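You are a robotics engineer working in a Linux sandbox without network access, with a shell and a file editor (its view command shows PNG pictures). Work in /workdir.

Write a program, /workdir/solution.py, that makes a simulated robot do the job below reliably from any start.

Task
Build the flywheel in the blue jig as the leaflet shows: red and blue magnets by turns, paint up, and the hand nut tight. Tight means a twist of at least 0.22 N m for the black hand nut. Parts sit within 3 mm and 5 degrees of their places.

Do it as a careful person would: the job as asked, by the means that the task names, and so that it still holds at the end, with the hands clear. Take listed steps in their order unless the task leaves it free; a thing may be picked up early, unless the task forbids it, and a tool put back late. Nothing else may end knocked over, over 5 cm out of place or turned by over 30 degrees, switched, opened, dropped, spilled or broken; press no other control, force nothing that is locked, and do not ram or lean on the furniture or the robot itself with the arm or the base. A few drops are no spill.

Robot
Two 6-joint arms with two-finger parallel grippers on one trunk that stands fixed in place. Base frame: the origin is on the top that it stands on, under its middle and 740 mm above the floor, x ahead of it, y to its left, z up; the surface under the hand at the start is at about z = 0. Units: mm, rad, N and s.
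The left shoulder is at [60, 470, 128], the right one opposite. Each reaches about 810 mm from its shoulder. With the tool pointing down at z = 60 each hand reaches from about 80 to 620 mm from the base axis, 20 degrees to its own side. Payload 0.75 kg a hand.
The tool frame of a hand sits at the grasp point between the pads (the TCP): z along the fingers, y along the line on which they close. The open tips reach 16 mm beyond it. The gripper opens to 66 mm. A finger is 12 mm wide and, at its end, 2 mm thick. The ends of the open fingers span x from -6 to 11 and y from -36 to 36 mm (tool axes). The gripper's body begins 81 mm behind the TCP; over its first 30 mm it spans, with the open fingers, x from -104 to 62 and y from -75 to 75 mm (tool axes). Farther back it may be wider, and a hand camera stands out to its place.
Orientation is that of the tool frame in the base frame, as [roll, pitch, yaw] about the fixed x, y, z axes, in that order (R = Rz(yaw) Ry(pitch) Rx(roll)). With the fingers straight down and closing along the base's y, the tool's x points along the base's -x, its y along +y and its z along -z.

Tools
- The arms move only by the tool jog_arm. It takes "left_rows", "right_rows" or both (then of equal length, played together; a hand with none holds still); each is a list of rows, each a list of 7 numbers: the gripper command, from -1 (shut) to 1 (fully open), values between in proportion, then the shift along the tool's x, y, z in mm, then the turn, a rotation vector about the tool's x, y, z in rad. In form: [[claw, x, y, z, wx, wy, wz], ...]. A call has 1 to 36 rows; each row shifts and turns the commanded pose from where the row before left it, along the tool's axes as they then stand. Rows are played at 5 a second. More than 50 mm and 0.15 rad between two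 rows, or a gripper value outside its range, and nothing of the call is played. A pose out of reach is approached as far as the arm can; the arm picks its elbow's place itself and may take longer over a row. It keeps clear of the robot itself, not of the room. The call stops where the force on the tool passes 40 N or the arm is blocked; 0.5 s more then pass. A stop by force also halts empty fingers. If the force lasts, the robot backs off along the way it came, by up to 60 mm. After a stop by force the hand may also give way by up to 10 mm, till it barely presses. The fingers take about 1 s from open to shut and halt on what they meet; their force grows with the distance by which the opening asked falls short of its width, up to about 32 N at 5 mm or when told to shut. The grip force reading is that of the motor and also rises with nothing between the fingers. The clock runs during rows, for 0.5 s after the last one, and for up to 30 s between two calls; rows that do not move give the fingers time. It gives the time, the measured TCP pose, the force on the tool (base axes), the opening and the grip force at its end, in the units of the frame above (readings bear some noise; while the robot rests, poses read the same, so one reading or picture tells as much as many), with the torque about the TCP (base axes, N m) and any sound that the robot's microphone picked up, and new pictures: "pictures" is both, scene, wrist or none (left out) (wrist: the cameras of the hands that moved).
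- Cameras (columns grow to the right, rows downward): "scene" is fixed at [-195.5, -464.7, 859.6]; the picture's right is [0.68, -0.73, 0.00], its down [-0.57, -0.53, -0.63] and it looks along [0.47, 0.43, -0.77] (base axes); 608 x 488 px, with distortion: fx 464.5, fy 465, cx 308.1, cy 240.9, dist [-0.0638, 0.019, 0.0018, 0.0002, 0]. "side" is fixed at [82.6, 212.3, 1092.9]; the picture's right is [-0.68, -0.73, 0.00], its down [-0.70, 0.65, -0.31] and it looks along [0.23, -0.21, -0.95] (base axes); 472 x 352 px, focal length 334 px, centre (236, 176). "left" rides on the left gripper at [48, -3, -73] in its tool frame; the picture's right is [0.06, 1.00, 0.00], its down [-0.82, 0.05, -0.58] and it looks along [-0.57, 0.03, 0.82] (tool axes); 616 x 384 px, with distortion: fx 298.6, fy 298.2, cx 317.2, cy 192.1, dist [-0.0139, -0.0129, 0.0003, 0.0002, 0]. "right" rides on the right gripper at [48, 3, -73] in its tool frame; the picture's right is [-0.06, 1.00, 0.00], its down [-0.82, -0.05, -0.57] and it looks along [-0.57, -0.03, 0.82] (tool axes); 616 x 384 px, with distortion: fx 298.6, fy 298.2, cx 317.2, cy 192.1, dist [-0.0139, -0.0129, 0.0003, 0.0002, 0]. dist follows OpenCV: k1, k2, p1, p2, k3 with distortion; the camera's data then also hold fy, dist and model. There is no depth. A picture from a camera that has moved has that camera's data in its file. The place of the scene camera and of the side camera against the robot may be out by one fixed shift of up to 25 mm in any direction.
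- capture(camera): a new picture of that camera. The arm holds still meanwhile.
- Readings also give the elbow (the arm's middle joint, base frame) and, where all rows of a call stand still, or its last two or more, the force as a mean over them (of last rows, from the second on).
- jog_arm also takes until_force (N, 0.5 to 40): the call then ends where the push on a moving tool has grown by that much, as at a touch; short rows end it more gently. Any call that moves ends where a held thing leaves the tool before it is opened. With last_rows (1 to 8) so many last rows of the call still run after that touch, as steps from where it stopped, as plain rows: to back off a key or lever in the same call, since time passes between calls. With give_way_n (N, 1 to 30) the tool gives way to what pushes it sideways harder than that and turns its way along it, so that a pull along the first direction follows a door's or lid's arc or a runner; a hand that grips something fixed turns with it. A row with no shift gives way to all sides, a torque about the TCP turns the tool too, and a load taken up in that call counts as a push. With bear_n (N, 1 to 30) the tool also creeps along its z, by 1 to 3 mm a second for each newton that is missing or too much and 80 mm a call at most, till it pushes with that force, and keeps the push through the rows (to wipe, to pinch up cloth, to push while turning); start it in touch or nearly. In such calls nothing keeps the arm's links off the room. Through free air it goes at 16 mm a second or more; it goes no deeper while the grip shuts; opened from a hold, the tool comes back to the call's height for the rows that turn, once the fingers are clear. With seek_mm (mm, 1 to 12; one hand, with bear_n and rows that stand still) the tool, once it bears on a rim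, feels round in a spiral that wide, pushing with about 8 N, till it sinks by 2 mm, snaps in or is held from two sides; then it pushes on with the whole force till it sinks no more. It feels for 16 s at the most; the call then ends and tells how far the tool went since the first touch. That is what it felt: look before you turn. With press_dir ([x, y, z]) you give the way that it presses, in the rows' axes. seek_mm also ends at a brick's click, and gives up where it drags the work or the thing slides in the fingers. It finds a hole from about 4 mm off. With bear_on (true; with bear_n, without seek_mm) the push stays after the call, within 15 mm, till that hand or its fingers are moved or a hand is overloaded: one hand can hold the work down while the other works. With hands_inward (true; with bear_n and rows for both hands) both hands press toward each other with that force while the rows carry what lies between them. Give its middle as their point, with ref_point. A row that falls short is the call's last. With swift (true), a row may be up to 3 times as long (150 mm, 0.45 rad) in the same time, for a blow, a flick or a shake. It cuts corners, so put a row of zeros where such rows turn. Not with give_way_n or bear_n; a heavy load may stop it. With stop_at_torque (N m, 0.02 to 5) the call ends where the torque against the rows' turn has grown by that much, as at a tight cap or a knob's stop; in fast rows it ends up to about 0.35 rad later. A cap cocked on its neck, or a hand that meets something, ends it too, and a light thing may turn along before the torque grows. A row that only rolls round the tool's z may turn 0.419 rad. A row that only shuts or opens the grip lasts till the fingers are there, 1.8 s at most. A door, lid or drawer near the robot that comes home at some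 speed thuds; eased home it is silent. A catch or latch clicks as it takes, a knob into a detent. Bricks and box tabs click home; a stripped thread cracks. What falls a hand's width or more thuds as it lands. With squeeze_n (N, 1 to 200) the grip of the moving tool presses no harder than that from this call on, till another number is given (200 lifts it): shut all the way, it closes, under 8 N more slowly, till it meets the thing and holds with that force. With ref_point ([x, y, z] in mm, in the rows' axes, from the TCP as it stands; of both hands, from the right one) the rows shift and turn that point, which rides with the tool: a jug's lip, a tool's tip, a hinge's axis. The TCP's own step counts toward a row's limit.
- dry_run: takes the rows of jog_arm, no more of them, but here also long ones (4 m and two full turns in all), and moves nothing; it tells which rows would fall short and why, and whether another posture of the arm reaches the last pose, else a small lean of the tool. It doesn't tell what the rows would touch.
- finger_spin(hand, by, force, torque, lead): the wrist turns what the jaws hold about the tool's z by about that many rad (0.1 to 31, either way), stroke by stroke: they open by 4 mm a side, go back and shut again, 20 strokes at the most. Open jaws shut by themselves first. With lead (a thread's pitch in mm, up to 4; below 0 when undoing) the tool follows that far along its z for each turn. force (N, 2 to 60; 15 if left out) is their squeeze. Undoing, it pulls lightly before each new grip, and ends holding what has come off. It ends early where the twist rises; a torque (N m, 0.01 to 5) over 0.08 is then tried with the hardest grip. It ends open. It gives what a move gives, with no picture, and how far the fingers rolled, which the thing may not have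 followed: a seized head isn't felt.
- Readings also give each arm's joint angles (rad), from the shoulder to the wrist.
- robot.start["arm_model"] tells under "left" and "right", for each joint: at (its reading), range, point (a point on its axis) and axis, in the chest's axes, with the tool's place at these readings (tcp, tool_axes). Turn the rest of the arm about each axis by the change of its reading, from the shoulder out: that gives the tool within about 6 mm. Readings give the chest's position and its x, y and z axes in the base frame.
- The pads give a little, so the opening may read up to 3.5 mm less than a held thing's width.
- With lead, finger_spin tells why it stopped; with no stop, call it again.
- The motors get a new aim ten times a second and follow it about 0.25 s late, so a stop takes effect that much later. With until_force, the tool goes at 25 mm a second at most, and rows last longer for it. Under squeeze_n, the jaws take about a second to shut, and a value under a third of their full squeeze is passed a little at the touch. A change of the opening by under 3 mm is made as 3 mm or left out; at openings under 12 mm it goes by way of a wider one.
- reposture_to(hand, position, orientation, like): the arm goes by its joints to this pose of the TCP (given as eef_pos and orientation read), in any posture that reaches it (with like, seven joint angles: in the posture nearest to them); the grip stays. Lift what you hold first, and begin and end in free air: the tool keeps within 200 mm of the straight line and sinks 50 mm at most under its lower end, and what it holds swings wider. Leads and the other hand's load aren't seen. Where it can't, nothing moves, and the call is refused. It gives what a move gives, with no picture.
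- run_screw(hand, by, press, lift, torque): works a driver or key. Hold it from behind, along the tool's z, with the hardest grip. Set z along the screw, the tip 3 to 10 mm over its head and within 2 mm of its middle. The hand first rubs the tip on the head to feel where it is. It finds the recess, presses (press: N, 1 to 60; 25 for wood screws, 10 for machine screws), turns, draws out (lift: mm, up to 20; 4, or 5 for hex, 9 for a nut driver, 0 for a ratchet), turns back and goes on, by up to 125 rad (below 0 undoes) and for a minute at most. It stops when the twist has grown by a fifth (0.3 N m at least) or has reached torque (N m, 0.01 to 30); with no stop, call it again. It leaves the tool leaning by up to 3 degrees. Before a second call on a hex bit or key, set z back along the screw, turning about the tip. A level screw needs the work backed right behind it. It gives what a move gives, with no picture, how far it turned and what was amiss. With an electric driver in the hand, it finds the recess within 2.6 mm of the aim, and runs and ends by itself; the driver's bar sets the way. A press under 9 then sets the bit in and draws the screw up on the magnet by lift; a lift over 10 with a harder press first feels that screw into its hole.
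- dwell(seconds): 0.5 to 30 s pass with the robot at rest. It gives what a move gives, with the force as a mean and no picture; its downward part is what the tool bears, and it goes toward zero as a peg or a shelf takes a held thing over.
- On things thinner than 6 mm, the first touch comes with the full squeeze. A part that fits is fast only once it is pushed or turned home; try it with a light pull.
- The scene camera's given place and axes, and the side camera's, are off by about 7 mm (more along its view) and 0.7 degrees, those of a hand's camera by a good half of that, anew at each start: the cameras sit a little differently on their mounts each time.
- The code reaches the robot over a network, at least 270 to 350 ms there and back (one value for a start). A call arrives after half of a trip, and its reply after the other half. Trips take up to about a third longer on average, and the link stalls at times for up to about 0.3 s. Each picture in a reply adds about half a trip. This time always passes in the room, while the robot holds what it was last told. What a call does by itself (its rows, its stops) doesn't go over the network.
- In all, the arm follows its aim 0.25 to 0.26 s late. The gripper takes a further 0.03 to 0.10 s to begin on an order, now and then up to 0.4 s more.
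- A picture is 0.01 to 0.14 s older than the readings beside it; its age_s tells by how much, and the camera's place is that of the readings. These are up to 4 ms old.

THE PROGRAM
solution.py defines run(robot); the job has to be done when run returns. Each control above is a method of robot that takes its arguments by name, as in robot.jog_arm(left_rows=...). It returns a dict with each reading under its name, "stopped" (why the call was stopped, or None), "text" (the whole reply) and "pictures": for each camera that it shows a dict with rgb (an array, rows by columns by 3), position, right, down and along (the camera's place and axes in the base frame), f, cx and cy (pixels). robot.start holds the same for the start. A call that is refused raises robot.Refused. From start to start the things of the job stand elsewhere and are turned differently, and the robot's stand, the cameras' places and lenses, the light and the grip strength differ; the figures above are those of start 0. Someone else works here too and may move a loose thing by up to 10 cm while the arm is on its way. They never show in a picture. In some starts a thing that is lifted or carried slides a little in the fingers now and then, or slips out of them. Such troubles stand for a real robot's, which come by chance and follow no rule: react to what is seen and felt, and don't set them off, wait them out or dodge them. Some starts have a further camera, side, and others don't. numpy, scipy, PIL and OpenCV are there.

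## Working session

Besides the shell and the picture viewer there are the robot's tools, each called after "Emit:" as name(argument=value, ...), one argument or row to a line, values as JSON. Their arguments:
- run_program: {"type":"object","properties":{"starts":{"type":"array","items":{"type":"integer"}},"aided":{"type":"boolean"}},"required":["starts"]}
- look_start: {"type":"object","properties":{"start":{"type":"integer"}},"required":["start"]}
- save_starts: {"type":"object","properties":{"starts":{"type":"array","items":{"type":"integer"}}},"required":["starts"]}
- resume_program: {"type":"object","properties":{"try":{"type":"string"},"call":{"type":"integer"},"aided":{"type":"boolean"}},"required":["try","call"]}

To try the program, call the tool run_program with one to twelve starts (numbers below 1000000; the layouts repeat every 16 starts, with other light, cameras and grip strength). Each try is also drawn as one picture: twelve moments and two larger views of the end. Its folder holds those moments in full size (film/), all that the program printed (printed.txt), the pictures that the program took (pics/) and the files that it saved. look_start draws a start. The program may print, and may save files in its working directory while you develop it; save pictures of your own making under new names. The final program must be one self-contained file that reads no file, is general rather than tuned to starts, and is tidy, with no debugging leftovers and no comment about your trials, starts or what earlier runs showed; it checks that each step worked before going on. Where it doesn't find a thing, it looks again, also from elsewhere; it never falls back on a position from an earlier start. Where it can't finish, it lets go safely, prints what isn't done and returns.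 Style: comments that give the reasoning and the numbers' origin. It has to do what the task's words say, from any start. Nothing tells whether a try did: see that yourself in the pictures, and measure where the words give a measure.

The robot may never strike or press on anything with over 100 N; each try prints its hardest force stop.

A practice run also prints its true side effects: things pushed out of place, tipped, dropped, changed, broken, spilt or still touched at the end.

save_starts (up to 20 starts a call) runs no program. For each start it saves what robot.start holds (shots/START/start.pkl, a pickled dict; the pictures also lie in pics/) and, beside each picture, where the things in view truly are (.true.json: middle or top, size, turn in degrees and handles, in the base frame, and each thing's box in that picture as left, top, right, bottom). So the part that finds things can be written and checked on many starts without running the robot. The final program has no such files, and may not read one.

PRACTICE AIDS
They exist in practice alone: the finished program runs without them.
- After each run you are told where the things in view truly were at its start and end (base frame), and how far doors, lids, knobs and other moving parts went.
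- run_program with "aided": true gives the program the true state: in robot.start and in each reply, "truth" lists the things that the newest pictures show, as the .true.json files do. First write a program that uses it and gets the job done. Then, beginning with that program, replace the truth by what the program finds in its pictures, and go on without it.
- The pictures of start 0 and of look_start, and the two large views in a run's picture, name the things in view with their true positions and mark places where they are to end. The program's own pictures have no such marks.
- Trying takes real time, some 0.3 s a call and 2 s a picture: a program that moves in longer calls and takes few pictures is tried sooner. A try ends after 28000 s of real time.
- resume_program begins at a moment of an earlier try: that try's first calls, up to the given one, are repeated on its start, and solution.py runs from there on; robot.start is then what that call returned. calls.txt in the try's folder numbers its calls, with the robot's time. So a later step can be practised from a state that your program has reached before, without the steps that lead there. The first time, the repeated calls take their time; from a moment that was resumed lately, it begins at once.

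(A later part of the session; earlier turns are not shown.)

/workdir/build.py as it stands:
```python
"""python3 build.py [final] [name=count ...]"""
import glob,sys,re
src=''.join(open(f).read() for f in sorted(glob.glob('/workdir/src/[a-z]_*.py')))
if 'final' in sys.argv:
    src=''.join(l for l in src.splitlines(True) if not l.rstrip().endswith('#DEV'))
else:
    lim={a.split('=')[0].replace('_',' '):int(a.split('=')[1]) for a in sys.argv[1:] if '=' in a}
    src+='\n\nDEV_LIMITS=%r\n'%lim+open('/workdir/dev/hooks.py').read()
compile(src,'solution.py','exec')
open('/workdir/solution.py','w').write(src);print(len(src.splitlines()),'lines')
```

```bash
cd /workdir; cat src/i_job.py; cat dev/hooks.py dev/replay.py dev/ed.py
```

```text
# --------------------------------------------------------------------- job

# Paces in mm a row: an empty hand, a laden one, near things, and into a fit.
BRISK, LADEN, NEAR, GENTLE = 46, 32, 14, 6


class Worker:
    """Moves and looks with one arm at a time, while the other waits out of the way."""

    def __init__(self, robot):
        self.robot, self.rig = robot, Rig(robot)
        self.bench = Bench(self.rig.calibration)
        self.planner = Planner(self.rig.calibration, self.bench)
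        self.hand, self.held, self.parked = "left", None, set()

    @property
    def arm(self):
        return self.rig.arms[self.hand]

    def tool(self):
        return self.rig.tool(self.hand)

    def move(self, poses, pace, **options):
        self.rig.straight(self.hand, poses, pace, **options)

    def travel(self, goal, opening=None, look=False):
        points = swept_points(max(self.arm.opening, opening or 0), self.held)
        path = self.planner.route(self.hand, self.tool(), goal, points)
        self.parked.discard(self.hand)
        self.rig.follow(self.hand, path, LADEN if self.held else BRISK, opening, look)

    def park(self):
        """Before its own shoulder a hand is beyond the other's reach."""
        if self.hand not in self.parked:
            self.travel(shift(*SHOULDER[self.hand][:2]) @ shift(240, 0, 200) @ downward(0, 0), FULL_OPENING)
            self.parked.add(self.hand)

    def use(self, hand):
        if hand != self.hand:
            self.park()
            self.hand = hand

    def look_at(self, point, distance, like=None, but=None):
        tool = self.planner.view_pose(self.hand, point, distance, self.tool() if like is None else like, but)
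        if tool is None:
            raise Trouble("there is no place to look from")
        self.travel(tool, FULL_OPENING, look=True)
        return self.rig.view

    def sweep(self, hand, points, weights, height, least):
        """Yields views of the table, each time the one that shows most of the weighted points for the way
        to it, till none shows `least`. What has been seen loses its weight."""
        self.use(hand)
        picture, tools = self.rig.look(hand).picture, self.planner.lookouts(hand, height)
        cameras = tools @ self.rig.calibration.mount(hand)
        local = apply(inverse(cameras), points)
        uv = picture.pixels(local)
        # A rivet can be made out from up to 130 mm farther than straight below the camera.
        shown = (picture.inside(uv, 20) & (sample(cv2.erode(picture.free, np.ones((25, 25))), uv) > 0)
                 & (norm(local) < height + 200) & (local[..., 2] > 0))
        joints = self.rig.calibration.joints(hand, tools)
        while True:
            gains = shown @ weights
            best = (gains / (1.5 + (abs(joints - self.arm.q) * (2, 2, 2, 1, 1, 1)).max(1))).argmax()
            if gains[best] < least:
                return
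            try:
                self.travel(tools[best], FULL_OPENING, look=True)
                weights[shown[best]] *= .5 * self.bench.hidden(points[shown[best]], cameras[best, :3, 3]) + .03
                yield self.rig.view
            except Trouble:
                pass
            shown[best] = False


class Surveyor(Worker):
    """Finds the jig, calibrates the arms on it and finds the parts."""

    def find_jig(self):
        pictures = self.robot.start["pictures"]
        for hand in SIDE:
            if not self.rig.place_camera(hand, pictures[hand]):
                self.use(hand)
                self.park()
                self.rig.place_camera(hand, self.rig.look(hand).data)
        fixed = [name for name in ("scene", "side") if name in pictures]
        support, pose = max((self.bench.spot_jig(Picture(pictures[name])) for name in fixed), key=lambda f: f[0])
        if support < .6:
            for hand in SIDE:
                self.use(hand)
                self.park()
            support, pose = max((self.bench.spot_jig(Picture(self.robot.capture(camera=name)["pictures"][name]))
                                 for name in fixed), key=lambda f: f[0])
        if support < .5:
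            raise Trouble("the jig wasn't found")
        self.bench.add_fixture("jig", JIG, pose)

    def calibrate(self, hand, turns_and_pitches):
        """Views of the jig with the wrist turned and pitched in several ways tell the joints' errors apart."""
        self.use(hand)
        views, good = [], 0
        for turn, pitch in np.array(turns_and_pitches) * DEG:
            middle = apply(self.bench.jig(), JIG.middle)
            bearing = np.arctan2(*(middle - SHOULDER[hand])[1::-1])
            views.append(self.look_at(middle, 210, downward(bearing + turn, pitch)))
            good += self.bench.measure(views[-1], "jig")
        if good < 2:
            raise Trouble(f"the {hand} arm couldn't be calibrated")
        return views

    def table_points(self):
        points = apply(self.bench.jig(), grid(*(np.arange(*ends, 30) for ends in AREA.T), [10]))
        return points[clearance(shift(*points.T), np.zeros((1, 4)), self.bench.furniture(), -50) > 0]

    def survey(self):
        bench = self.bench
        self.find_jig()
        self.use("right")
        views = self.calibrate("right", [(0, -5), (50, 25), (110, 0), (-40, 20), (-100, 0)])
        bench.find_leaflet(views)
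        points = self.table_points()
        weights = np.ones(len(points))
        for hand in ("right", "left"):
            if hand == "left":
                views += self.calibrate("left", [(0, 0), (-60, 10), (60, 10)])
            for view in self.sweep(hand, points, weights, 170, 9):
                bench.measure(view, "jig")
                views.append(view)
            if hand == "right":
                if bench.leaflet is None:
                    bench.find_leaflet(views)
                for name, shape in (("magnet rack", MAGNET_RACK), ("rivet rack", RIVET_RACK)):
                    bench.find_rack(views, name, shape)
                    for view in views if name in bench.fixtures else ():
                        bench.measure(view, name)
                        view.picture.forget()
        self.rig.calibration.fix("jig")
        log("survey", len(views), "views; jig", pose_text(bench.jig()), [(n, pose_text(inverse(bench.jig()) @ p)) for n, p in zip("mr", [p for _, p in bench.racks()])], "leaflet", None if bench.leaflet is None else pose_text(inverse(bench.jig()) @ bench.leaflet))  #DEV
        for kind in KINDS.values():
            bench.scan(views, kind, sum(len(step.seats) for step in STEPS if step.name == kind.name))
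        log_parts(self)  #DEV

    def search(self, kind, near):
        """Searches the table for one more part of the kind, outward from where one was last known."""
        points = self.table_points()
        for height, radius in ((110, 130), (150, 1e4)):
            weights = np.exp(-.5 * (norm(points - near) / min(radius, 600)) ** 4) + .2 * (radius > 600)
            for hand in sorted(SIDE, key=lambda h: norm(SHOULDER[h] - near)):
                for view in self.sweep(hand, points, weights, height, 1):
                    if self.bench.scan([view], kind, 1, thorough=True):
                        return
        raise Trouble(f"no {kind.name} was found")

    def examine(self, view, part, reach):
        """Fits a loose part anew in a close view; returns whether it is there."""
        kind, bench = part.kind, self.bench
        sighting, best = view.sighting(kind.shape, bench.screens(part.middle(), part)), (0, None)
        for attitude in (None, *kind.tumbled):
            likeness, pose = bench.best_match(view, kind, part.middle(), reach, attitude, part)
            fit = sighting.refine(pose, spread(2, 1.5 if kind.shape.radius > 30 else .7, 1, 6), tolerances=COARSE[3:])
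            log("   examine", kind.name, "%.2f %.2f %.2f" % (likeness, fit.support, fit.seen), pose_text(fit.pose))  #DEV
            best = max(best, (likeness * fit.support, fit), key=lambda f: f[0])
            if best[0] > .45:
                break
        mark, fit = best
        snap("look " + kind.name, sighting, fit and fit.pose)  #DEV
        if mark < .25 or fit.support < .6:
            return False
        part.pose, part.likeness = fit.pose, 1 + mark
        return True


class Builder(Surveyor):
    """Takes the parts and sets them in."""

    def feel(self, sigma):
        """Measures the held part in the fingers from the newest picture."""
        held = self.held
        sighting = self.rig.view.in_hand(held.kind.shape)
        fit = sighting.refine(held.pose, sigma, tolerances=COARSE[3:])
        log("   feel %.2f %.2f" % (fit.support, fit.seen), pose_text(difference(held.pose, fit.pose, held.kind.shape.middle)))  #DEV
        snap("feel " + held.kind.name, sighting, fit.pose)  #DEV
        held.pose = fit.pose

    def pick(self, part, plan):
        kind = part.kind
        grasp = part.pose @ plan.grip
        tips = apply(grasp, hand_points(plan.opening))[:, 2].min()
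        rise = shift(z=part.corners()[:, 2].max() + 10 - tips)
        self.travel(rise @ grasp, plan.opening, look=True)
        sighting = self.rig.view.sighting(kind.shape, self.bench.screens(part.middle(), part))
        likeness, pose = sighting.search([part.pose], 5)[0]
        fit = sighting.refine(pose, spread(2, 1 if kind.shape.radius > 30 else .5, .7, 1.5))
        log("   pregrasp %.2f %.2f %.2f" % (likeness, fit.support, fit.seen), pose_text(difference(part.pose, fit.pose, kind.shape.middle)))  #DEV
        snap("pre " + kind.name, sighting, fit.pose)  #DEV
        if fit.support < .5:
            raise Trouble("the part has gone")
        part.pose = fit.pose
        grasp = part.pose @ plan.grip
        self.move([shift(z=.8 * rise[2, 3]) @ grasp, grasp], NEAR, touching=True)
        if norm(difference(self.tool(), grasp, (0, 0, TIP))[:3]) > 1.2:
            self.move(grasp, NEAR, touching=True)
        before = self.tool()
        width = self.rig.grip(self.hand, 0)
        log("   grip %.1f of %.1f" % (width, plan.hold.width), "off", pose_text(difference(np.eye(4), inverse(grasp) @ before, (0, 0, TIP))), "moved", pose_text(difference(np.eye(4), inverse(before) @ self.tool(), (0, 0, TIP))))  #DEV
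        if not plan.hold.width - 4 < width < plan.hold.width + 3:
            raise Trouble("the fingers didn't close on the part")
        # The pads centre the part along their closing line.
        in_hand = inverse(before) @ part.pose
        in_hand = shift(y=(inverse(plan.grip) - in_hand)[1] @ np.r_[plan.grip[:3, 3], 1]) @ in_hand
        self.bench.loose.remove(part)
        self.held, self.width = Part(kind, in_hand, tries=part.tries), width
        self.arm.force_point = self.held.middle()
        self.arm.doubt[:, 0, 0] += (.003 * kind.weight) ** 2
        self.move(shift(z=28) @ self.tool(), NEAR, look=True, forces=[kind.weight * UP] * 3)
        self.feel(np.array([1, .3, 1, 4 * DEG, 3 * DEG, 3 * DEG]))

    def release(self):
        """Lets go and rises straight up, clear of the part."""
        self.held = None
        self.rig.grip(self.hand, self.width + RELEASE + 1)
        self.move(shift(z=25) @ self.tool(), NEAR, forces=np.zeros(3))

    def aim(self, pose):
        """The tool's pose that puts the held part there."""
        return pose @ inverse(self.held.pose)

    def put_down(self, pose):
        held = self.held
        self.travel(self.aim(shift(z=15) @ pose), look=True)
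        self.feel(np.array([1, .3, 1, 2 * DEG, 3 * DEG, 1 * DEG]))
        self.move(self.aim(pose), GENTLE, touching=True)
        self.move(self.aim(shift(z=-1) @ pose), GENTLE, touching=True, forces=-.5 * UP)
        self.bench.loose.append(Part(held.kind, self.tool() @ held.pose, 2, held.tries))
        self.release()

    def sight_jig(self):
        """Where the jig is by the newest picture, for the arm as it stands now."""
        view = self.rig.view
        screens = [(self.held.kind.shape, view.update().tool @ self.held.pose)] if self.held else []
        sighting, fit = self.bench.sight(view, "jig", screens)
        log("   jig %.2f %.2f" % (fit.support, fit.seen), pose_text(difference(self.bench.jig(), fit.pose, (0, 0, 45))))  #DEV
        snap("jig", sighting, fit.pose)  #DEV
        return fit.pose if fit.support > .4 else self.bench.jig()

    def set_in(self, seat):
        kind = self.held.kind
        self.travel(self.aim(self.bench.jig() @ shift(z=kind.hover) @ seat), look=True)
        for _ in range(6):
            self.feel(np.array([.5, .1, .5, 1 * DEG, 1 * DEG, .5 * DEG]))
            place = self.sight_jig() @ seat
            miss = difference(place, self.tool() @ self.held.pose)
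            log("   hover", pose_text(miss))  #DEV
            if miss[2] < kind.entry + 7 and norm(miss[:2]) < .6:
                break
            self.move([self.aim(shift(z=h) @ place) for h in (max(miss[2] - 3, kind.entry + 4), kind.entry + 4)], NEAR, look=True)
        goal = self.aim(shift(z=kind.drop) @ place)
        self.move(goal, GENTLE, touching=True)
        log("   down", pose_text(difference(place, self.tool() @ self.held.pose)))  #DEV
        if kind.name == "nut":
            return self.screw_on()
        self.move(goal, GENTLE, touching=True, forces=-1 * UP, look=True)
        log("   borne", pose_text(difference(place, self.tool() @ self.held.pose)))  #DEV
        self.release()

    def screw_on(self):
        self.move(self.tool(), GENTLE, touching=True, forces=-2 * UP)
        self.held = None
        for _ in range(5):
            reply = self.rig.spin(self.hand, by=31, force=20, torque=.35, lead=1.25)
            log(reply["text"], pose_text(inverse(self.bench.jig()) @ self.tool()))  #DEV
            if reply["stopped"]:
                break
        self.rig.grip(self.hand, 50)
        self.move(shift(z=25) @ self.tool(), NEAR, forces=np.zeros(3))

    def check(self, kind, seat):
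        """Looks at a seat; returns the part's fit in the jig's frame."""
        view = self.look_at(apply(self.bench.jig() @ seat, kind.shape.middle), 135 + kind.shape.radius)
        sighting, jig = self.bench.sight(view, "jig", [(kind.shape, self.bench.jig() @ seat)])
        sighting = view.sighting(kind.shape, [(shape, jig.pose @ pose) for shape, pose in self.bench.assembly()])
        likeness, pose = sighting.search([jig.pose @ shift(z=h) @ seat for h in np.arange(0, kind.entry + 2, 2)], 1.5)[0]
        fit = sighting.refine(pose, spread(.5, 2, 1.5, 3))
        pose = inverse(jig.pose) @ fit.pose
        log("   check jig %.2f part %.2f %.2f %.2f" % (jig.support, likeness, fit.support, fit.seen), pose_text(difference(seat, pose)))  #DEV
        snap("check " + kind.name, sighting, fit.pose)  #DEV
        return pose if fit.support > .5 else None

    def seats_for(self, step, free):
        """The step's free seats in each turn that fits, as the leaflet has them and as the guide really offers them."""
        nominal = (step.seats[free][:, None] @ turns(KINDS[step.name].symmetry)).reshape(-1, 4, 4)
        for guide in self.bench.seated:
            if guide.kind.name == step.guide:
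                offset = guide.pose @ inverse(guide.seat)
                return nominal, shift(*offset[:2, 3]) @ rot(2, heading(offset)) @ nominal
        return nominal, nominal

    def choose(self, part, seats, hands):
        """The plan for a part: straight into a seat, or else to a place on the table from where it can go there."""
        kind = part.kind
        goals = self.bench.jig() @ shift(z=kind.drop) @ seats
        order = np.arange(len(seats)) // kind.symmetry * (.6 if kind.name == "rivet" else 0)
        plans = [self.planner.plan(hand, part, goals, order, seating=True) for hand in hands]
        direct = min((plan for plan in plans if plan), key=lambda plan: plan.cost + (plan.hand == "left"), default=None)
        if direct and direct.cost < 7 + 3 * part.tries + 10 * (kind.name == "rivet"):
            return direct, None
        for hand in hands:
            spots = self.planner.free_spots({hand, "right"}, kind.shape.radius, part)
            leans = (0,) if tilt(part.pose) < 20 * DEG else (0, -6, 6)
            poses = (shift(*spots.T)[:, None, None] @ turns(18)[:, None] @ rot(0, np.array(leans) * DEG)).reshape(-1, 4, 4)
            costs = grid(np.arange(len(spots)) * .3, np.zeros(18), np.abs(leans) / 6).sum(1)
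            plan = self.planner.plan(hand, part, poses, costs, seating=False) if len(spots) else None
            if plan and (not direct or plan.cost < direct.cost - 3):
                return plan, poses[plan.goal]
        if not direct:
            raise Trouble(f"the {kind.name} can't be reached")
        return direct, None

    def fit_one(self, step, free):
        """One try at bringing a part nearer to its seat. Returns the seat's number once it is in."""
        kind, bench = KINDS[step.name], self.bench
        if not any(part.kind is kind for part in bench.loose):
            self.search(kind, self.last_known.get(kind, bench.jig()[:3, 3]))
        part = max((part for part in bench.loose if part.kind is kind), key=lambda p: p.likeness - p.tries / 3)
        nominal, seats = self.seats_for(step, free)
        plan, _ = self.choose(part, seats, sorted(SIDE, key=lambda hand: norm(SHOULDER[hand] - part.middle())))
        log("PART", kind.name, pose_text(part.pose), plan.hand, "cost %.1f" % plan.cost)  #DEV
        self.use(plan.hand)
        view = self.look_at(part.middle(), 135 + kind.shape.radius, part.pose @ plan.grip, part)
        self.last_known[kind] = part.middle()
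        if not self.examine(view, part, 14 + .2 * kind.shape.radius):
            bench.loose.remove(part)
            return None
        plan, spot = self.choose(part, seats, [self.hand])
        log("   plan cost %.1f" % plan.cost, "lean %.0f" % (180 - tilt(part.pose @ plan.grip) / DEG), "opening", plan.opening, "goal", plan.goal if spot is None else pose_text(spot))  #DEV
        part.tries += 1
        self.pick(part, plan)
        if spot is not None:
            return self.put_down(spot)
        self.set_in(seats[plan.goal])
        pose = self.check(kind, seats[plan.goal])
        bench.seated.append(Part(kind, seats[plan.goal] if pose is None else pose, seat=nominal[plan.goal]))
        return free[plan.goal // kind.symmetry]

    def recover(self):
        self.held = None
        self.rig.grip(self.hand, self.arm.opening + RELEASE + 1)
        self.move(shift(z=25) @ self.tool(), NEAR, forces=np.zeros(3))

    def build(self):
        self.last_known = {}
        for step in STEPS:
            free = list(range(len(step.seats)))
            free = dev_free(step, free)  #DEV
            for _ in range(3 * len(free) + 5):
                if not free:
                    break
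                try:
                    seat = self.fit_one(step, free)
                    if seat is not None:
                        free.remove(seat)
                except Trouble as trouble:
                    log("TROUBLE", trouble)  #DEV
                    self.recover()
            if free:
                raise Trouble(f"the {step.name} isn't in")


def run(robot):
    robot = dev_wrap(robot)  #DEV
    builder = Builder(robot)
    try:
        builder.survey()
        builder.build()
        print("The flywheel is built.")
    except Trouble as trouble:
        print("Not done:", trouble)
    builder.park()
    dev_end(builder)  #DEV
# development hooks, appended to the program by build.py
import os, sys, time, pickle, traceback
np.set_printoptions(precision=2, suppress=True, linewidth=200)
_D = dict(t=0., n=0, out=None, snaps=[], truth={}, replay=False, calls=0)
def pose_text(p):
    p = np.asarray(p)
    if p.shape == (4, 4): return "(%.1f %.1f %.1f t%.1f h%.1f)" % (*p[:3, 3], tilt(p) / DEG, heading(p) / DEG)
    return "[%.1f %.1f %.1f|%.1f %.1f %.1f]" % (*p[:3], *p[3:] / DEG)
def log(*a, level=1):
    if _D['out']: print(("%d %.0f" % (_D['calls'], _D['t'])) + (" ~" if level > 1 else ""), *a, file=_D['out'], flush=True)
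def snap(tag, sighting, pose):
    if not _D['out'] or _D.get('nosnap'): return
    pic = sighting.picture; k = 2
    im = cv2.resize(pic.rgb[..., ::-1], None, fx=k, fy=k, interpolation=cv2.INTER_CUBIC)
    if pose is not None:
        uv = sighting.drawn(pose, sighting.edges(pose))[0]; uv = (uv[sighting.usable(uv)] + .5) * k - .5
        for u in uv: cv2.circle(im, (int(round(u[0])), int(round(u[1]))), 1, (255, 0, 255), -1)
        if len(uv):
            x0, y0 = np.maximum(uv.min(0) - 50, 0).astype(int); x1, y1 = (uv.max(0) + 50).astype(int); im = im[y0:y1, x0:x1]
    os.makedirs(_D['dir'] + '/snaps', exist_ok=True)
    cv2.imwrite(_D['dir'] + '/snaps/%04d_%s.jpg' % (_D['calls'], tag.replace(' ', '_')), im[::-1, ::-1], [cv2.IMWRITE_JPEG_QUALITY, 88])
def log_parts(job):
    for p in job.bench.loose: log("  part", p.kind.name, "%.2f" % p.likeness, pose_text(p.pose))
class _Wrap:
    def __init__(s, robot):
        s.robot, s.start, s.Refused = robot, robot.start, robot.Refused
        s.f = None if _D['replay'] else open('replies.pkl', 'wb')
        if s.f: pickle.dump(('start', {}, robot.start), s.f)
    def __getattr__(s, name):
        def call(**kw):
            r = getattr(s.robot, name)(**kw); _D['calls'] += 1; _D['t'] = r.get('time_s', _D['t'])
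            if s.f: pickle.dump((name, kw, r), s.f); s.f.flush()
            for t in r.get('truth') or []:
                key = (t['name'], *t['centre'], t.get('tilt'))
                if key not in _D['truth'] and _D['calls'] > 45: log("      truth", t['name'], t['centre'], 'yaw', t.get('yaw'), 'tilt', t.get('tilt'), level=2)
                _D['truth'][key] = 1
            return r
        return call
def dev_wrap(robot):
    if not _D['replay']: _D['out'] = open('out.txt', 'w'); _D['dir'] = '.'
    _D['c0'] = time.process_time()
    return _Wrap(robot)
def dev_free(step, free):
    return free[:DEV_LIMITS.get(step.name, 99)]
def dev_end(job):
    log("END cpu %.0f" % (time.process_time() - _D['c0']))
    print("t", _D['t'], "cpu %.0f" % (time.process_time() - _D['c0']))
"""replay.py RUN [upto]: runs the current sources against a run's recorded replies; keeps the job in `job`"""
import sys,glob,pickle,os,time
sys.path.insert(0,'/workdir/dev')
def records(run):
    f=open(glob.glob(f'/workdir/runs/{run}/replies.pkl')[0],'rb')
    while True:
        try: yield pickle.load(f)
        except EOFError: return
class Done(BaseException): pass
class Robot:
    class Refused(Exception): pass
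    def __init__(s,run,upto): s.it=records(run);s.start=next(s.it)[2];s.n=0;s.upto=upto
    def __getattr__(s,name):
        def call(**kw):
            s.n+=1
            if s.n>s.upto: raise Done
            try: n,k,r=next(s.it)
            except StopIteration: raise Done
            if n!=name or sorted(k)!=sorted(kw): print('DIVERGED at',s.n,n,list(k),name,list(kw));raise Done
            return r
        return call
def replay(run,upto=10**9,own=False,out=sys.stdout,patch=None):
    g={'__name__':'sol'};import types;m=types.ModuleType('sol');sys.modules['sol']=m;g=m.__dict__
    if own: exec(compile(open(f'/workdir/runs/{run}/solution.py').read(),f'/workdir/runs/{run}/solution.py','exec'),g)
    else:
        for f in sorted(glob.glob('/workdir/src/[a-z]_*.py')): exec(compile(open(f).read(),f,'exec'),g)
        src=open(f'/workdir/runs/{run}/solution.py').read();i=src.find('DEV_LIMITS=');exec(src[i:src.index('\n',i)] if i>0 else 'DEV_LIMITS={}',g)
        exec(open('/workdir/dev/hooks.py').read(),g)
    g['_D'].update(replay=True,out=out,dir='/tmp/replay',nosnap=out is None)
    B=g['Builder'];init=B.__init__
    def keep(s,r): g['job']=s;init(s,r)
    B.__init__=keep
    if patch: patch(g)
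    try: g['run'](Robot(run,upto))
    except Done: pass
    return g
if __name__=='__main__': replay(sys.argv[1],int(sys.argv[2]) if len(sys.argv)>2 else 10**9,'own' in sys.argv)
def sub(f,a,b):
    f='/workdir/src/'+[n for n in __import__('os').listdir('/workdir/src') if n.startswith(f+'_')][0] if len(f)==1 else f
    s=open(f).read();assert s.count(a)==1,(f,a,s.count(a));open(f,'w').write(s.replace(a,b))
def between(f,a,b,new):
    f='/workdir/src/'+[n for n in __import__('os').listdir('/workdir/src') if n.startswith(f+'_')][0] if len(f)==1 else f
    s=open(f).read();assert s.count(a)==1,(f,a,s.count(a));i=s.index(a);j=s.index(b,i+len(a)) if b else len(s);open(f,'w').write(s[:i]+new+s[j:])
```

```bash
cd /workdir; cat dev/lagfit3.py; ls runs; ls dev; cat runs/011*/out.txt | cut -c1-220 | head -150
```

```text
from mv import *
import core as c
from scipy.optimize import least_squares
np.set_printoptions(precision=2,suppress=True,linewidth=200)
S=[]
for run in ['011_start0','011_start8','011_start10','011_start12','012_start0','012_start12','012_start14']:
    M=moves(run);st=next(records(run))[2]
    for h in c.SIDE:
        L=[]
        for m in M:
            if m['h']!=h: continue
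            held=m['r'][h+'_grip_width']<8
            if m['r']['stopped'] or held and (run<'012' or m['n']>55): break
            if held and m['n']<7: continue
            m['W']=5.6*held;m['P']=c.forward(h,m['qc']);L.append(m)
        if len(L)>5: S.append((run,h,L,c.read_pose(st,h)))
def loadtau(h,q,W):
    F=c.joint_frames(h,q);ax=c.joint_axes(F);t=F[:,5];y=t[:,:3,1];y=y*np.sign((y*(t[:,:3,3]-c.SHOULDER[h]))[:,:2].sum(1))[:,None]
    lever=(t[:,:3,3]+54*y)[:,None]-F[...,:3,3]
    return 1e-3*W*(lever[...,0]*ax[...,1]-lever[...,1]*ax[...,0])
for run,h,L,P0 in S:
    for m in L: m['tau']=c.weight_torques(h,m['qc']);m['lt']=loadtau(h,m['qc'],m['W'])
def res(x,show=False):
    d,p0,p1,comp,tc=x[:30].reshape(5,6);out=[]
    for k,(run,h,L,P0) in enumerate(S):
        e=x[30+6*k:][:6];E=c.nudged(P0,e*[1,1,1,1e-3,1e-3,1e-3])@c.inverse(P0)
        QC=np.split(c.solve_joints(h,E@np.concatenate([m['P'] for m in L])),np.cumsum([len(m['P']) for m in L])[:-1])
        for m,qc in zip(L,QC):
            mid=qc+1e-3*(d*m['tau']+comp*m['lt']);pl=1e-3*(p0+p1*abs(m['tau']+m['lt']));q=m['q0']
            for a,b in zip(mid[1:],pl[1:]): q=np.clip(q,a-b,a+b)
            k2=min(len(qc),4);q=q-tc*(qc[-2]-qc[-k2])*1e-2
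            out.append((m['q1']-q)*1e3)
    out=np.array(out)
    if show: return out
    return np.r_[out.ravel(),(x[:30]-x0[:30])*.1]
x0=np.r_[[0,1,3,0,0,0],[2.5,3,5,3,4,2.5],[0,1.5,1,0,0,0],[0,5,5,20,20,0],np.zeros(6),np.tile([0,0,7,0,0,0],len(S))].astype(float)
r=least_squares(res,x0,loss='soft_l1',f_scale=2,max_nfev=25,diff_step=None,x_scale=1.);x=r.x
print('droop/Nm, play0, play/Nm, compliance, visc');print(x[:30].reshape(5,6))
o=res(x,True);print('rms',o.std(0),'mad',1.48*np.median(abs(o),0));i=0
for k,(run,h,L,P0) in enumerate(S):
    e=x[30+6*k:][:6];T=c.nudged(P0,e*[1,1,1,1e-3,1e-3,1e-3])
    print(run,h,len(L),e.round(1),'cmd0 rot',(c.difference(c.downward(0,0),T)[3:]*1e3).round(1),'rms',o[i:i+len(L)].std(0).round(1),'mean',o[i:i+len(L)].mean(0).round(1));i+=len(L)
pickle.dump((S,x,o),open('/tmp/lag3.pkl','wb'))
002_start0
003_start0
004_start0
005_start0
006_start1
006_start14
006_start2
006_start3
006_start4
006_start5
007_start0
007_start10
007_start11
007_start12
007_start13
007_start15
007_start6
007_start7
007_start8
007_start9
008_start0
008_start1
008_start3
008_start5
009_start0
009_start1
009_start3
010_start0
011_start0
011_start10
011_start12
011_start8
012_start0
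012_start12
012_start14
__pycache__
a.py
cal1.py
cal2.py
cl.py
core.py
dbg1.py
ed.py
eng.py
exp12.py
hooks.py
kin.py
lagfit.py
lagfit2.py
lagfit3.py
lib0.py
lib1.py
m2.py
m3.py
m4.py
m5.py
m6.py
meas.py
mont.py
mv.py
off.py
pfit.py
pic.py
plantest.py
prep.py
replay.py
show.py
sn.py
stiff.py
t.py
t1.py
t2.py
t3.py
t4.py
t5.py
tr.py
1 4 ~     move 12 miss [1.5 -0.6 -5.1|-1.1 0.9 0.2] dq [ 13.6  17.8   2.8 -19.5  -4.4  11.9] droop [  0. -12.   0.   0.   0.   0.] w 65.9
2 7 ~     move 10 miss [1.0 -0.1 -2.3|-0.3 -0.4 0.0] dq [ 1.6  3.4  1.9 -8.6 -3.4  1.5] droop [0. 7. 0. 0. 0. 0.] w 65.9
2 7   measure jig right 0.96 0.84
3 11 ~     move 9 miss [-0.5 0.1 0.6|-0.0 -0.1 -0.4] dq [ 2.  -3.4  3.1 -2.5 -3.5  8.9] droop [ 2.  8.  2. -8. -3.  1.] w 65.9
3 11   measure jig right 0.95 0.86
4 14 ~     move 12 miss [-1.1 -0.0 -0.7|-0.5 0.4 0.3] dq [  0.9   8.5 -13.4   2.3  14.5  -5.8] droop [  4.   9.   5. -11.  -7.  10.] w 65.9
4 14   measure jig right 0.97 0.88
5 20 ~     move 22 miss [0.9 -1.1 -0.9|0.0 0.0 0.0] dq [-2.9 -2.1  6.5  0.6 -5.5 -2.4] droop [ 4. 12. -8. -9.  7.  4.] w 65.9
5 20   measure jig right 0.95 0.87
6 23 ~     move 10 miss [-0.1 0.4 0.8|0.2 0.3 0.2] dq [-1.8  2.3 -6.7  6.3  3.8 -3.9] droop [ 2. 15. -2. -8.  2.  2.] w 65.9
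6 23   measure jig right 0.96 0.88
8 28 ~     move 8 miss [0.9 -0.2 2.5|-0.2 -0.3 -0.4] dq [ -0.1   1.9 -13.9  -3.9   7.9  11.5] droop [-0. 17. -8. -2.  5. -2.] w 65.9
8 28   measure jig right 0.95 0.97
9 30 ~     move 5 miss [-1.2 -0.5 -1.2|0.3 -0.2 0.4] dq [  2.8 -10.6  22.6  -4.6 -13.9 -13.3] droop [ -0.  19. -22.  -6.  13.  10.] w 65.9
9 30   measure jig right 0.92 0.60
10 34 ~     move 12 miss [0.8 1.6 -1.0|0.4 0.5 -0.6] dq [-3.5  7.9 -5.9 11.6  2.4  4.9] droop [  2.   2.  -2. -10.   1.  -2.] w 65.9
11 36 ~     move 7 miss [0.4 -1.8 -1.0|-0.2 -0.2 0.3] dq [-0.3 -2.8  5.8 -6.8 -2.7 -5. ] droop [-1.  3. -8.  1.  3.  2.] w 65.9
12 40 ~     move 14 miss [-2.4 0.2 -0.4|0.5 0.5 -0.4] dq [-2.8 -3.9  7.1 10.4  2.8  2.8] droop [-1. 10. -2. -5.  1. -3.] w 65.9
13 43 ~     move 6 miss [1.3 1.0 -0.7|0.1 -0.4 -0.0] dq [ 1.2  0.   0.9  1.5 -8.8 -1. ] droop [-4.  6.  4.  5.  3.  0.] w 65.9
14 46 ~     move 10 miss [-1.3 -0.9 -0.5|-0.6 -0.2 0.1] dq [ 3.9 -4.6  7.7 -9.6  1.   0.4] droop [-3. 11.  5.  6. -5. -1.] w 65.9
14 46   measure jig right 0.97 0.76
15 49 ~     move 10 miss [0.9 1.8 0.3|-0.2 -0.3 -0.2] dq [  2.2  12.1 -22.   -7.   11.5   5.3] droop [ 1.  5. 13. -3. -4. -0.] w 65.9
15 49   measure jig right 0.96 0.86
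16 53 ~     move 15 miss [-1.0 0.5 -0.1|0.1 -0.1 -0.0] dq [ 2.7 -0.5  1.1 -1.8 -3.3  2.9] droop [  3.  16.  -8. -10.   7.   5.] w 65.9
17 58 ~     move 14 miss [0.4 -0.5 -0.6|0.1 0.2 -0.2] dq [-4.1 -1.6  5.1  4.  -3.6 -3.1] droop [  6.   9.  -7. -12.   4.   8.] w 65.9
18 60 ~     move 8 miss [-1.2 1.7 -1.4|0.6 -0.1 0.2] dq [ 4.5 -3.4  5.7  7.1 -9.7 -0.9] droop [ 2. -2. -2. -8.  1.  5.] w 65.9
19 64 ~     move 10 miss [-0.6 -3.9 -0.6|-0.1 0.7 0.0] dq [-9.   0.1  1.5  4.6 10.3 -9.2] droop [ 6.  7.  3. -1. -9.  4.] w 65.9
20 67 ~     move 11 miss [-1.8 1.6 0.0|-0.2 -0.1 -0.3] dq [ 6.5  2.3 -4.3 -5.1  2.5 11.5] droop [-3. 11.  5.  4.  1. -5.] w 65.9
20 67   measure jig right 0.97 0.70
20 67   measure magnet rack right 0.76 0.47
20 67   measure magnet rack right 0.72 0.56
20 67   measure magnet rack right 0.84 0.58
20 67   measure magnet rack right 0.79 0.80
20 67   measure magnet rack right 0.79 0.54
20 67   measure rivet rack right 0.98 1.00
20 67   measure rivet rack right 0.92 0.99
21 72 ~     move 12 miss [1.7 0.6 -0.8|0.9 -0.2 0.1] dq [-10.9   3.4   1.   16.3  -7.1 -14.5] droop [ 4. -1.  1. -1.  4.  6.] w 65.9
22 76 ~     move 13 miss [-3.2 -0.4 4.8|0.3 -1.1 -0.1] dq [-13.3 -10.5   2.4  19.6   3.3 -11.8] droop [ 13.  20.   3. -19.  -4.  12.] w 65.9
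22 76   measure jig left 0.93 0.81
23 80 ~     move 10 miss [0.9 -1.5 4.7|-0.5 -0.3 0.1] dq [ 0.  -3.5 -9.6 -1.1  2.2 -1.1] droop [ 1.  9.  5. -0. -1.  0.] w 65.9
23 80   measure jig left 0.88 0.88
24 85 ~     move 18 miss [-0.6 0.5 -0.5|-0.2 -0.1 -0.3] dq [ -0.9  -6.6  12.7   0.5 -11.4   2.6] droop [ 1.  6. -4. -1.  1. -1.] w 65.9
24 85   measure jig left 0.94 0.84
26 89 ~     move 9 miss [-1.0 -0.1 -0.3|-0.3 0.7 -0.1] dq [ 2.8  3.5 -0.3 -7.6  6.7  5.9] droop [ -0.  -6.   8.  -1. -10.   2.] w 65.9
27 92 ~     move 7 miss [1.5 -0.7 -3.6|-0.2 0.5 0.6] dq [ 1.8 11.9 -6.1 -5.5  1.1 -8.3] droop [ 2.  1.  8. -8. -4.  8.] w 65.9
28 95 ~     move 10 miss [1.2 1.0 1.7|-0.1 -0.5 -0.6] dq [-0.7 -7.  -0.7  8.4 -1.5  8.4] droop [  4.   2.   2. -13.  -3.  -1.] w 65.9
29 98 ~     move 8 miss [-0.6 1.1 -1.7|0.1 -0.3 0.5] dq [ -3.1  -2.1   8.1   2.5  -2.8 -14.8] droop [ 3. -9.  1. -5. -4.  8.] w 65.9
30 103 ~     move 20 miss [-1.3 -0.2 -1.8|-0.8 0.7 -0.5] dq [  6.1   1.4   3.2 -17.4   2.4  17. ] droop [ 0.  3.  9. -3. -7. -7.] w 65.9
30 103 survey 26 views; jig (322.7 6.5 0.0 t0.0 h-0.1) [('m', '(9.8 -190.0 0.0 t0.0 h0.0)'), ('r', '(24.5 -335.3 0.0 t0.0 h0.1)')] leaflet None
30 103   part cup 0.44 (132.6 109.0 -0.5 t0.0 h120.0)
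30 103   part cage 0.53 (339.3 350.8 -0.0 t0.0 h28.1)
30 103   part bar 0.70 (481.6 -90.0 -0.0 t0.0 h29.0)
30 103   part red magnet 0.74 (224.9 -102.5 -0.0 t0.0 h100.8)
30 103   part red magnet 0.71 (314.1 -156.8 5.5 t0.0 h0.0)
30 103   part red magnet 0.65 (396.4 -156.9 5.5 t0.0 h0.0)
30 103   part red magnet 0.61 (121.6 -26.2 -0.0 t0.0 h0.0)
30 103   part blue magnet 0.78 (182.6 -240.1 -0.0 t0.0 h-100.8)
30 103   part blue magnet 0.76 (476.2 -209.7 -0.0 t0.0 h-72.0)
30 103   part blue magnet 0.70 (356.9 -210.2 5.5 t0.0 h0.0)
30 103   part blue magnet 0.68 (304.2 -255.1 -0.0 t0.0 h-14.4)
30 103   part hub 0.73 (369.3 198.9 -0.0 t0.0 h38.3)
30 103   part nut 0.57 (481.4 -319.9 -0.0 t0.0 h15.0)
30 103   part liner 0.67 (548.4 363.9 -0.0 t0.0 h0.0)
30 103   part rivet 0.63 (498.1 -240.3 -0.0 t0.0 h0.0)
30 103   part rivet 0.63 (503.6 -373.7 -0.0 t0.0 h0.0)
30 103   part rivet 0.62 (104.8 -270.1 -0.0 t0.0 h0.0)
30 103   part rivet 0.62 (386.0 -388.6 -0.0 t0.0 h0.0)
30 103   part rivet 0.61 (221.2 -389.6 -0.0 t0.0 h0.0)
30 103   part rivet 0.59 (248.7 -331.9 -0.0 t0.0 h0.0)
30 103 PART cup (132.6 109.0 -0.5 t0.0 h120.0) right cost 0.5
31 135 ~     move 8 miss [0.6 2.7 -1.7|-0.0 0.1 0.3] dq [11.4  4.1  2.4  0.  -4.4  6.3] droop [  6.  -6.  12. -20.  -5.  10.] w 65.9
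32 140 ~     move 17 miss [-0.0 -0.8 -0.7|-0.6 -1.6 0.0] dq [ 10.2   5.3  -8.8 -29.2  10.8   6.8] droop [-7. 18.  2. 14. -3. -8.] w 65.9
32 140    examine cup 0.50 0.66 0.97 (132.1 110.2 -0.0 t2.1 h118.1)
32 140    plan cost 0.7 lean 10 opening 13.3 goal 1
33 142 ~     move 5 miss [0.6 0.4 2.3|0.5 0.3 -0.3] dq [-3.5 -6.3  3.5  7.  -5.4  0.7] droop [  3.  22.  -7. -14.   7.  -2.] w 13.8
33 142    pregrasp 0.30 0.42 0.75 [-2.1 1.1 0.9|0.2 -0.6 -0.5]
33 142 TROUBLE the part has gone
35 145 ~     move 4 miss [0.7 -1.6 -1.3|-0.3 -0.2 -0.4] dq [-0.1 -0.1  4.6 -4.4  1.7  7.7] droop [-0. 16. -3. -7.  2. -1.] w 18.9
35 145 PART cup (132.1 110.2 -0.0 t2.1 h118.1) right cost 0.7
36 148 ~     move 5 miss [-1.5 1.3 -1.3|0.0 -0.2 0.5] dq [  3.9   8.5 -11.7  -2.6   3.1  -5.4] droop [ -0.  18.  -1. -10.   3.   4.] w 65.9
36 148    examine cup 0.51 0.67 1.00 (132.0 109.9 0.2 t2.1 h118.1)
36 148    plan cost 0.8 lean 10 opening 13.3 goal 1
37 151 ~     move 7 miss [0.7 -2.2 1.4|-0.1 0.3 -0.5] dq [-3.4 -7.9  9.2  4.5  0.6  4. ] droop [  3.  24. -12. -12.   6.  -1.] w 13.4
37 151    pregrasp 0.36 0.75 0.75 [-1.8 -1.0 3.5|1.1 0.7 0.2]
38 153 ~     move 5 miss [0.3 1.0 1.9|0.6 -0.1 0.1] dq [-0.3 -6.   4.7 -0.5 -9.4 -1.8] droop [ 0. 16. -3. -8.  7.  3.] w 13.4
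39 154 ~     move 1 miss [0.1 0.7 1.5|0.5 -0.1 -0.0] dq [ 0.  -4.9  4.1 -0.4 -7.3  1.5] droop [ 0. 16. -3. -8.  7.  3.] w 13.4
40 155    grip 3.5 of 3.3 off [-0.5 0.8 -1.4|-0.4 -0.2 0.1] moved [0.5 0.0 0.2|0.1 -0.0 -0.3]
41 157 ~     move 4 miss [-1.8 5.0 -10.7|0.3 0.2 0.6] dq [  2.8  24.8  -8.    4.2 -21.5  -7.3] droop [ 0. 16. -3. -8.  7.  3.] w 3.8
41 157    feel 0.84 0.82 [-0.1 -0.2 1.8|0.6 -0.2 -0.1]
42 158 TROUBLE the arm stopped: stopped in row 3 (right hand): the force on the tool passed its limit at 40 N (the readings are from after the stop); the commanded pose is now the measured one
44 162 ~     move 5 miss [-1.0 -3.8 17.8|1.2 0.1 -0.9] dq [ -0.3 -42.6  15.6   3.4   7.4  13.7] droop [  3.  41. -11.  -3. -15.  -5.] w 9.3
45 166 ~     move 16 miss [-3.7 -3.8 -7.5|1.8 1.3 -0.1] dq [-41.9   7.3  21.6  30.1  -1.  -43.7] droop [  3. -15.   4.   0.  -8.   9.] w 65.6
47 172 ~     move 17 miss [0.7 -2.1 0.8|0.3 -1.3 -0.3] dq [-14.8   3.7  -8.   27.1   0.2 -20.9] droop [ 17.   2.  15. -20.  -9.  16.] w 65.9
47 172 PART cup (125.0 108.1 -0.5 t0.0 h120.0) right cost 0.5
48 177 ~     move 17 miss [-1.2 -2.3 -1.9|-1.3 0.2 -0.3] dq [  9.9  -0.5   6.9 -23.2  -1.6  16.9] droop [ 3.  1.  7.  7. -9. -4.] w 65.9
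49 181 ~     move 17 miss [-13.4 4.4 7.7|1.0 -2.1 -0.6] dq [ 37.5   0.  -27.5 -36.2   4.3  42.6] droop [-38.   8.  25.  29.  -9. -34.] w 65.6
49 181    examine cup 0.56 0.77 1.00 (127.0 111.0 3.0 t0.3 h119.7)
49 181    plan cost 0.6 lean 10 opening 13.3 goal 1
50 184 ~     move 5 miss [-0.7 0.3 -0.7|0.2 0.2 -0.1] dq [-0.2 -0.7  3.6  4.3 -5.7  1.1] droop [-2.  7. -1. -6. -4.  8.] w 12.8
50 184    pregrasp 0.43 0.87 0.77 [-2.2 -0.4 0.9|-0.3 -0.3 -0.1]
51 186 ~     move 5 miss [-0.8 1.8 2.3|0.1 -0.1 0.3] dq [  2.1   1.9 -11.4  -0.2   7.3  -4.4] droop [ -2.   6.   2.  -2. -10.   9.] w 12.8
52 187 ~     move 1 miss [-0.2 1.3 1.5|0.1 -0.1 -0.2] dq [ 1.5  1.5 -7.7 -2.2  4.2  5.9] droop [ -2.   6.   2.  -2. -10.   9.] w 12.8
53 188 ~       truth flywheel cup [122.0, 115.0, 17.0] yaw -152.0 tilt 0
53 188    grip 3.5 of 3.3 off [-0.8 1.3 -1.4|-0.0 -0.2 0.3] moved [0.9 0.7 -0.1|-0.1 -0.0 -0.5]
54 190 ~       truth flywheel cup [122.0, 122.0, 53.0] yaw -152.0 tilt 1
54 190 ~     move 4 miss [0.5 7.4 8.4|2.1 -0.1 0.0] dq [ -0.3  -7.1 -13.2   3.1 -17.1  -0.3] droop [ -2.   6.   2.  -2. -10.   9.] w 3.5
54 190    feel 0.81 0.85 [-0.9 -0.3 2.0|1.3 -0.5 1.6]
55 194 ~       truth flywheel cup [312.0, 7.0, 119.0] yaw -90.0 tilt 1
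55 194 ~     move 13 miss [-7.9 -3.6 7.4|0.5 2.1 0.4] dq [ -5.  -24.5  23.8  35.6  17.3  -6.3] droop [ -2.  -0. -11.   2. -30.   9.] w 3.5
55 194    feel 0.81 0.85 [0.0 -0.0 0.2|-0.0 -0.2 0.0]
55 194    jig 0.97 0.39 [-0.5 0.0 -0.5|-0.1 0.0 -0.1]
55 194    hover [-8.4 -3.7 72.2|0.8 2.2 0.4]
56 196 ~       truth flywheel cup [320.0, 12.0, 64.0] yaw -90.0 tilt 1
56 196 ~     move 7 miss [-0.5 1.8 1.1|0.0 -0.2 0.6] dq [  3.1   4.4 -11.7  -1.7   5.9  -6.2] droop [ -7. -23.  12.  39. -12.   3.] w 3.5
56 196    feel 0.82 0.85 [0.1 0.0 -0.0|0.2 -0.1 -0.0]
56 196    jig 0.91 0.25 [-0.7 -0.4 -0.6|0.0 0.2 -0.0]
56 196    hover [-0.1 1.7 17.0|0.0 -0.6 0.5]
57 198 ~       truth flywheel cup [318.0, 11.0, 61.0] yaw -91.0 tilt 1
57 198 ~     move 1 miss [-1.6 0.4 -2.3|-0.2 0.2 -0.4] dq [ 3.1  1.   5.5 -1.1 -3.8  9.4] droop [ -4. -20.   2.  38.  -7.  -2.] w 3.5
57 198    feel 0.82 0.85 [0.0 -0.0 -0.1|0.1 -0.2 0.0]
57 198    jig 0.90 0.22 [-0.7 -0.2 -0.9|0.0 0.2 -0.1]
57 198    hover [-1.7 0.5 14.2|-0.0 0.1 -0.4]
58 199 ~       truth flywheel cup [319.0, 9.0, 61.0] yaw -90.0 tilt 1
58 199 ~     move 1 miss [-1.1 -1.8 -1.6|-0.3 0.3 -0.3] dq [-0.4 -4.  12.4  0.4 -2.3  3.7] droop [ -3. -19.   5.  37.  -9.   3.] w 3.5
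58 199    feel 0.83 0.85 [0.0 -0.0 -0.0|0.0 -0.0 0.0]
58 199    jig 0.93 0.23 [-0.7 -0.2 -0.8|0.0 0.2 -0.1]
58 199    hover [-1.3 -1.7 14.6|-0.3 0.2 -0.3]
59 201 ~       truth flywheel cup [320.0, 10.0, 62.0] yaw -90.0 tilt 1
59 201 ~     move 1 miss [0.4 -0.1 -0.4|-0.2 0.1 -0.1] dq [-0.3  4.5 -7.4 -1.5  6.3  3.7] droop [ -3. -21.  11.  37. -10.   4.] w 3.5
59 201    feel 0.82 0.85 [0.0 0.0 0.0|0.0 -0.1 -0.0]
59 201    jig 0.88 0.24 [-0.7 -0.0 -0.9|-0.0 0.2 -0.1]
59 201    hover [0.4 -0.1 15.8|-0.1 0.1 -0.1]
60 203 ~       truth flywheel cup [320.0, 11.0, 48.0] yaw -90.0 tilt 1
60 203 ~     move 5 miss [0.3 0.3 1.2|0.1 -0.2 0.3] dq [ 0.5 -0.5 -3.1 -1.8  1.3 -3.6] droop [ -3. -19.   8.  37.  -7.   6.] w 3.5
60 203    down [0.4 0.2 1.0|0.1 -0.2 0.3]
61 204 ~       truth flywheel cup [320.0, 10.0, 47.0] yaw -90.0 tilt 0
61 204 ~     move 3 miss [0.1 0.4 -0.5|-0.5 -1.2 0.7] dq [  7.6  -1.5   2.4 -21.7  -6.5  -3.4] droop [ -3. -19.   8.  37.  -7.   6.] w 3.5
61 204    borne [0.9 -0.4 -1.3|-0.5 -1.2 0.8]
62 206 TROUBLE the arm stopped: stopped in row 1 (right hand): the force on the tool passed its limit at 40 N (the readings are from after the stop); the commanded pose is now the measured one
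64 209 ~       truth flywheel cup [321.0, 10.0, 47.0] yaw -90.0 tilt 0
64 209 ~     move 4 miss [3.7 -4.1 -5.9|-1.9 -1.2 1.0] dq [  2.4  12.9  -8.9 -35.4  11.4  -9.7] droop [ -3. -19.   8.  37.  -7.   6.] w 14.1
65 210 TROUBLE the arm stopped: stopped in row 5 (right hand): the force on the tool passed its limit at 40 N (the readings are from after the stop); the commanded pose is now the measured one
66 214 ~       truth flywheel cup [320.0, 9.0, 47.0] yaw -90.0 tilt 0
66 214 ~     move 13 miss [3.3 2.0 -14.6|0.8 1.9 -0.5] dq [ -1.9  39.7  17.8  13.3 -24.5   3. ] droop [ -1. -37.  -0.   4.   4.  -3.] w 65.9
66 214 END cpu 40
1 3 ~     move 5 miss [1.2 -1.2 -0.5|0.0 0.0 0.0] dq [-5.5  4.2 -1.7  0.6 -2.5 -5.9] droop [ 0. -5.  0.  0.  0.  0.] w 65.9
2 6 ~     move 10 miss [1.4 0.1 -2.4|-0.3 -0.4 0.4] dq [ 1.5  4.9  1.4 -8.9 -5.8 -2.8] droop [0. 9. 0. 0. 0. 0.] w 65.9
2 6   measure jig right 0.95 0.86
3 9 ~     move 9 miss [0.1 -0.0 2.9|0.1 0.0 -0.2] dq [-0.8 -3.9 -4.5  0.3  6.3  4.5] droop [ 2. 12.  1. -9. -6. -3.] w 65.9
3 9   measure jig right 0.95 0.86
```

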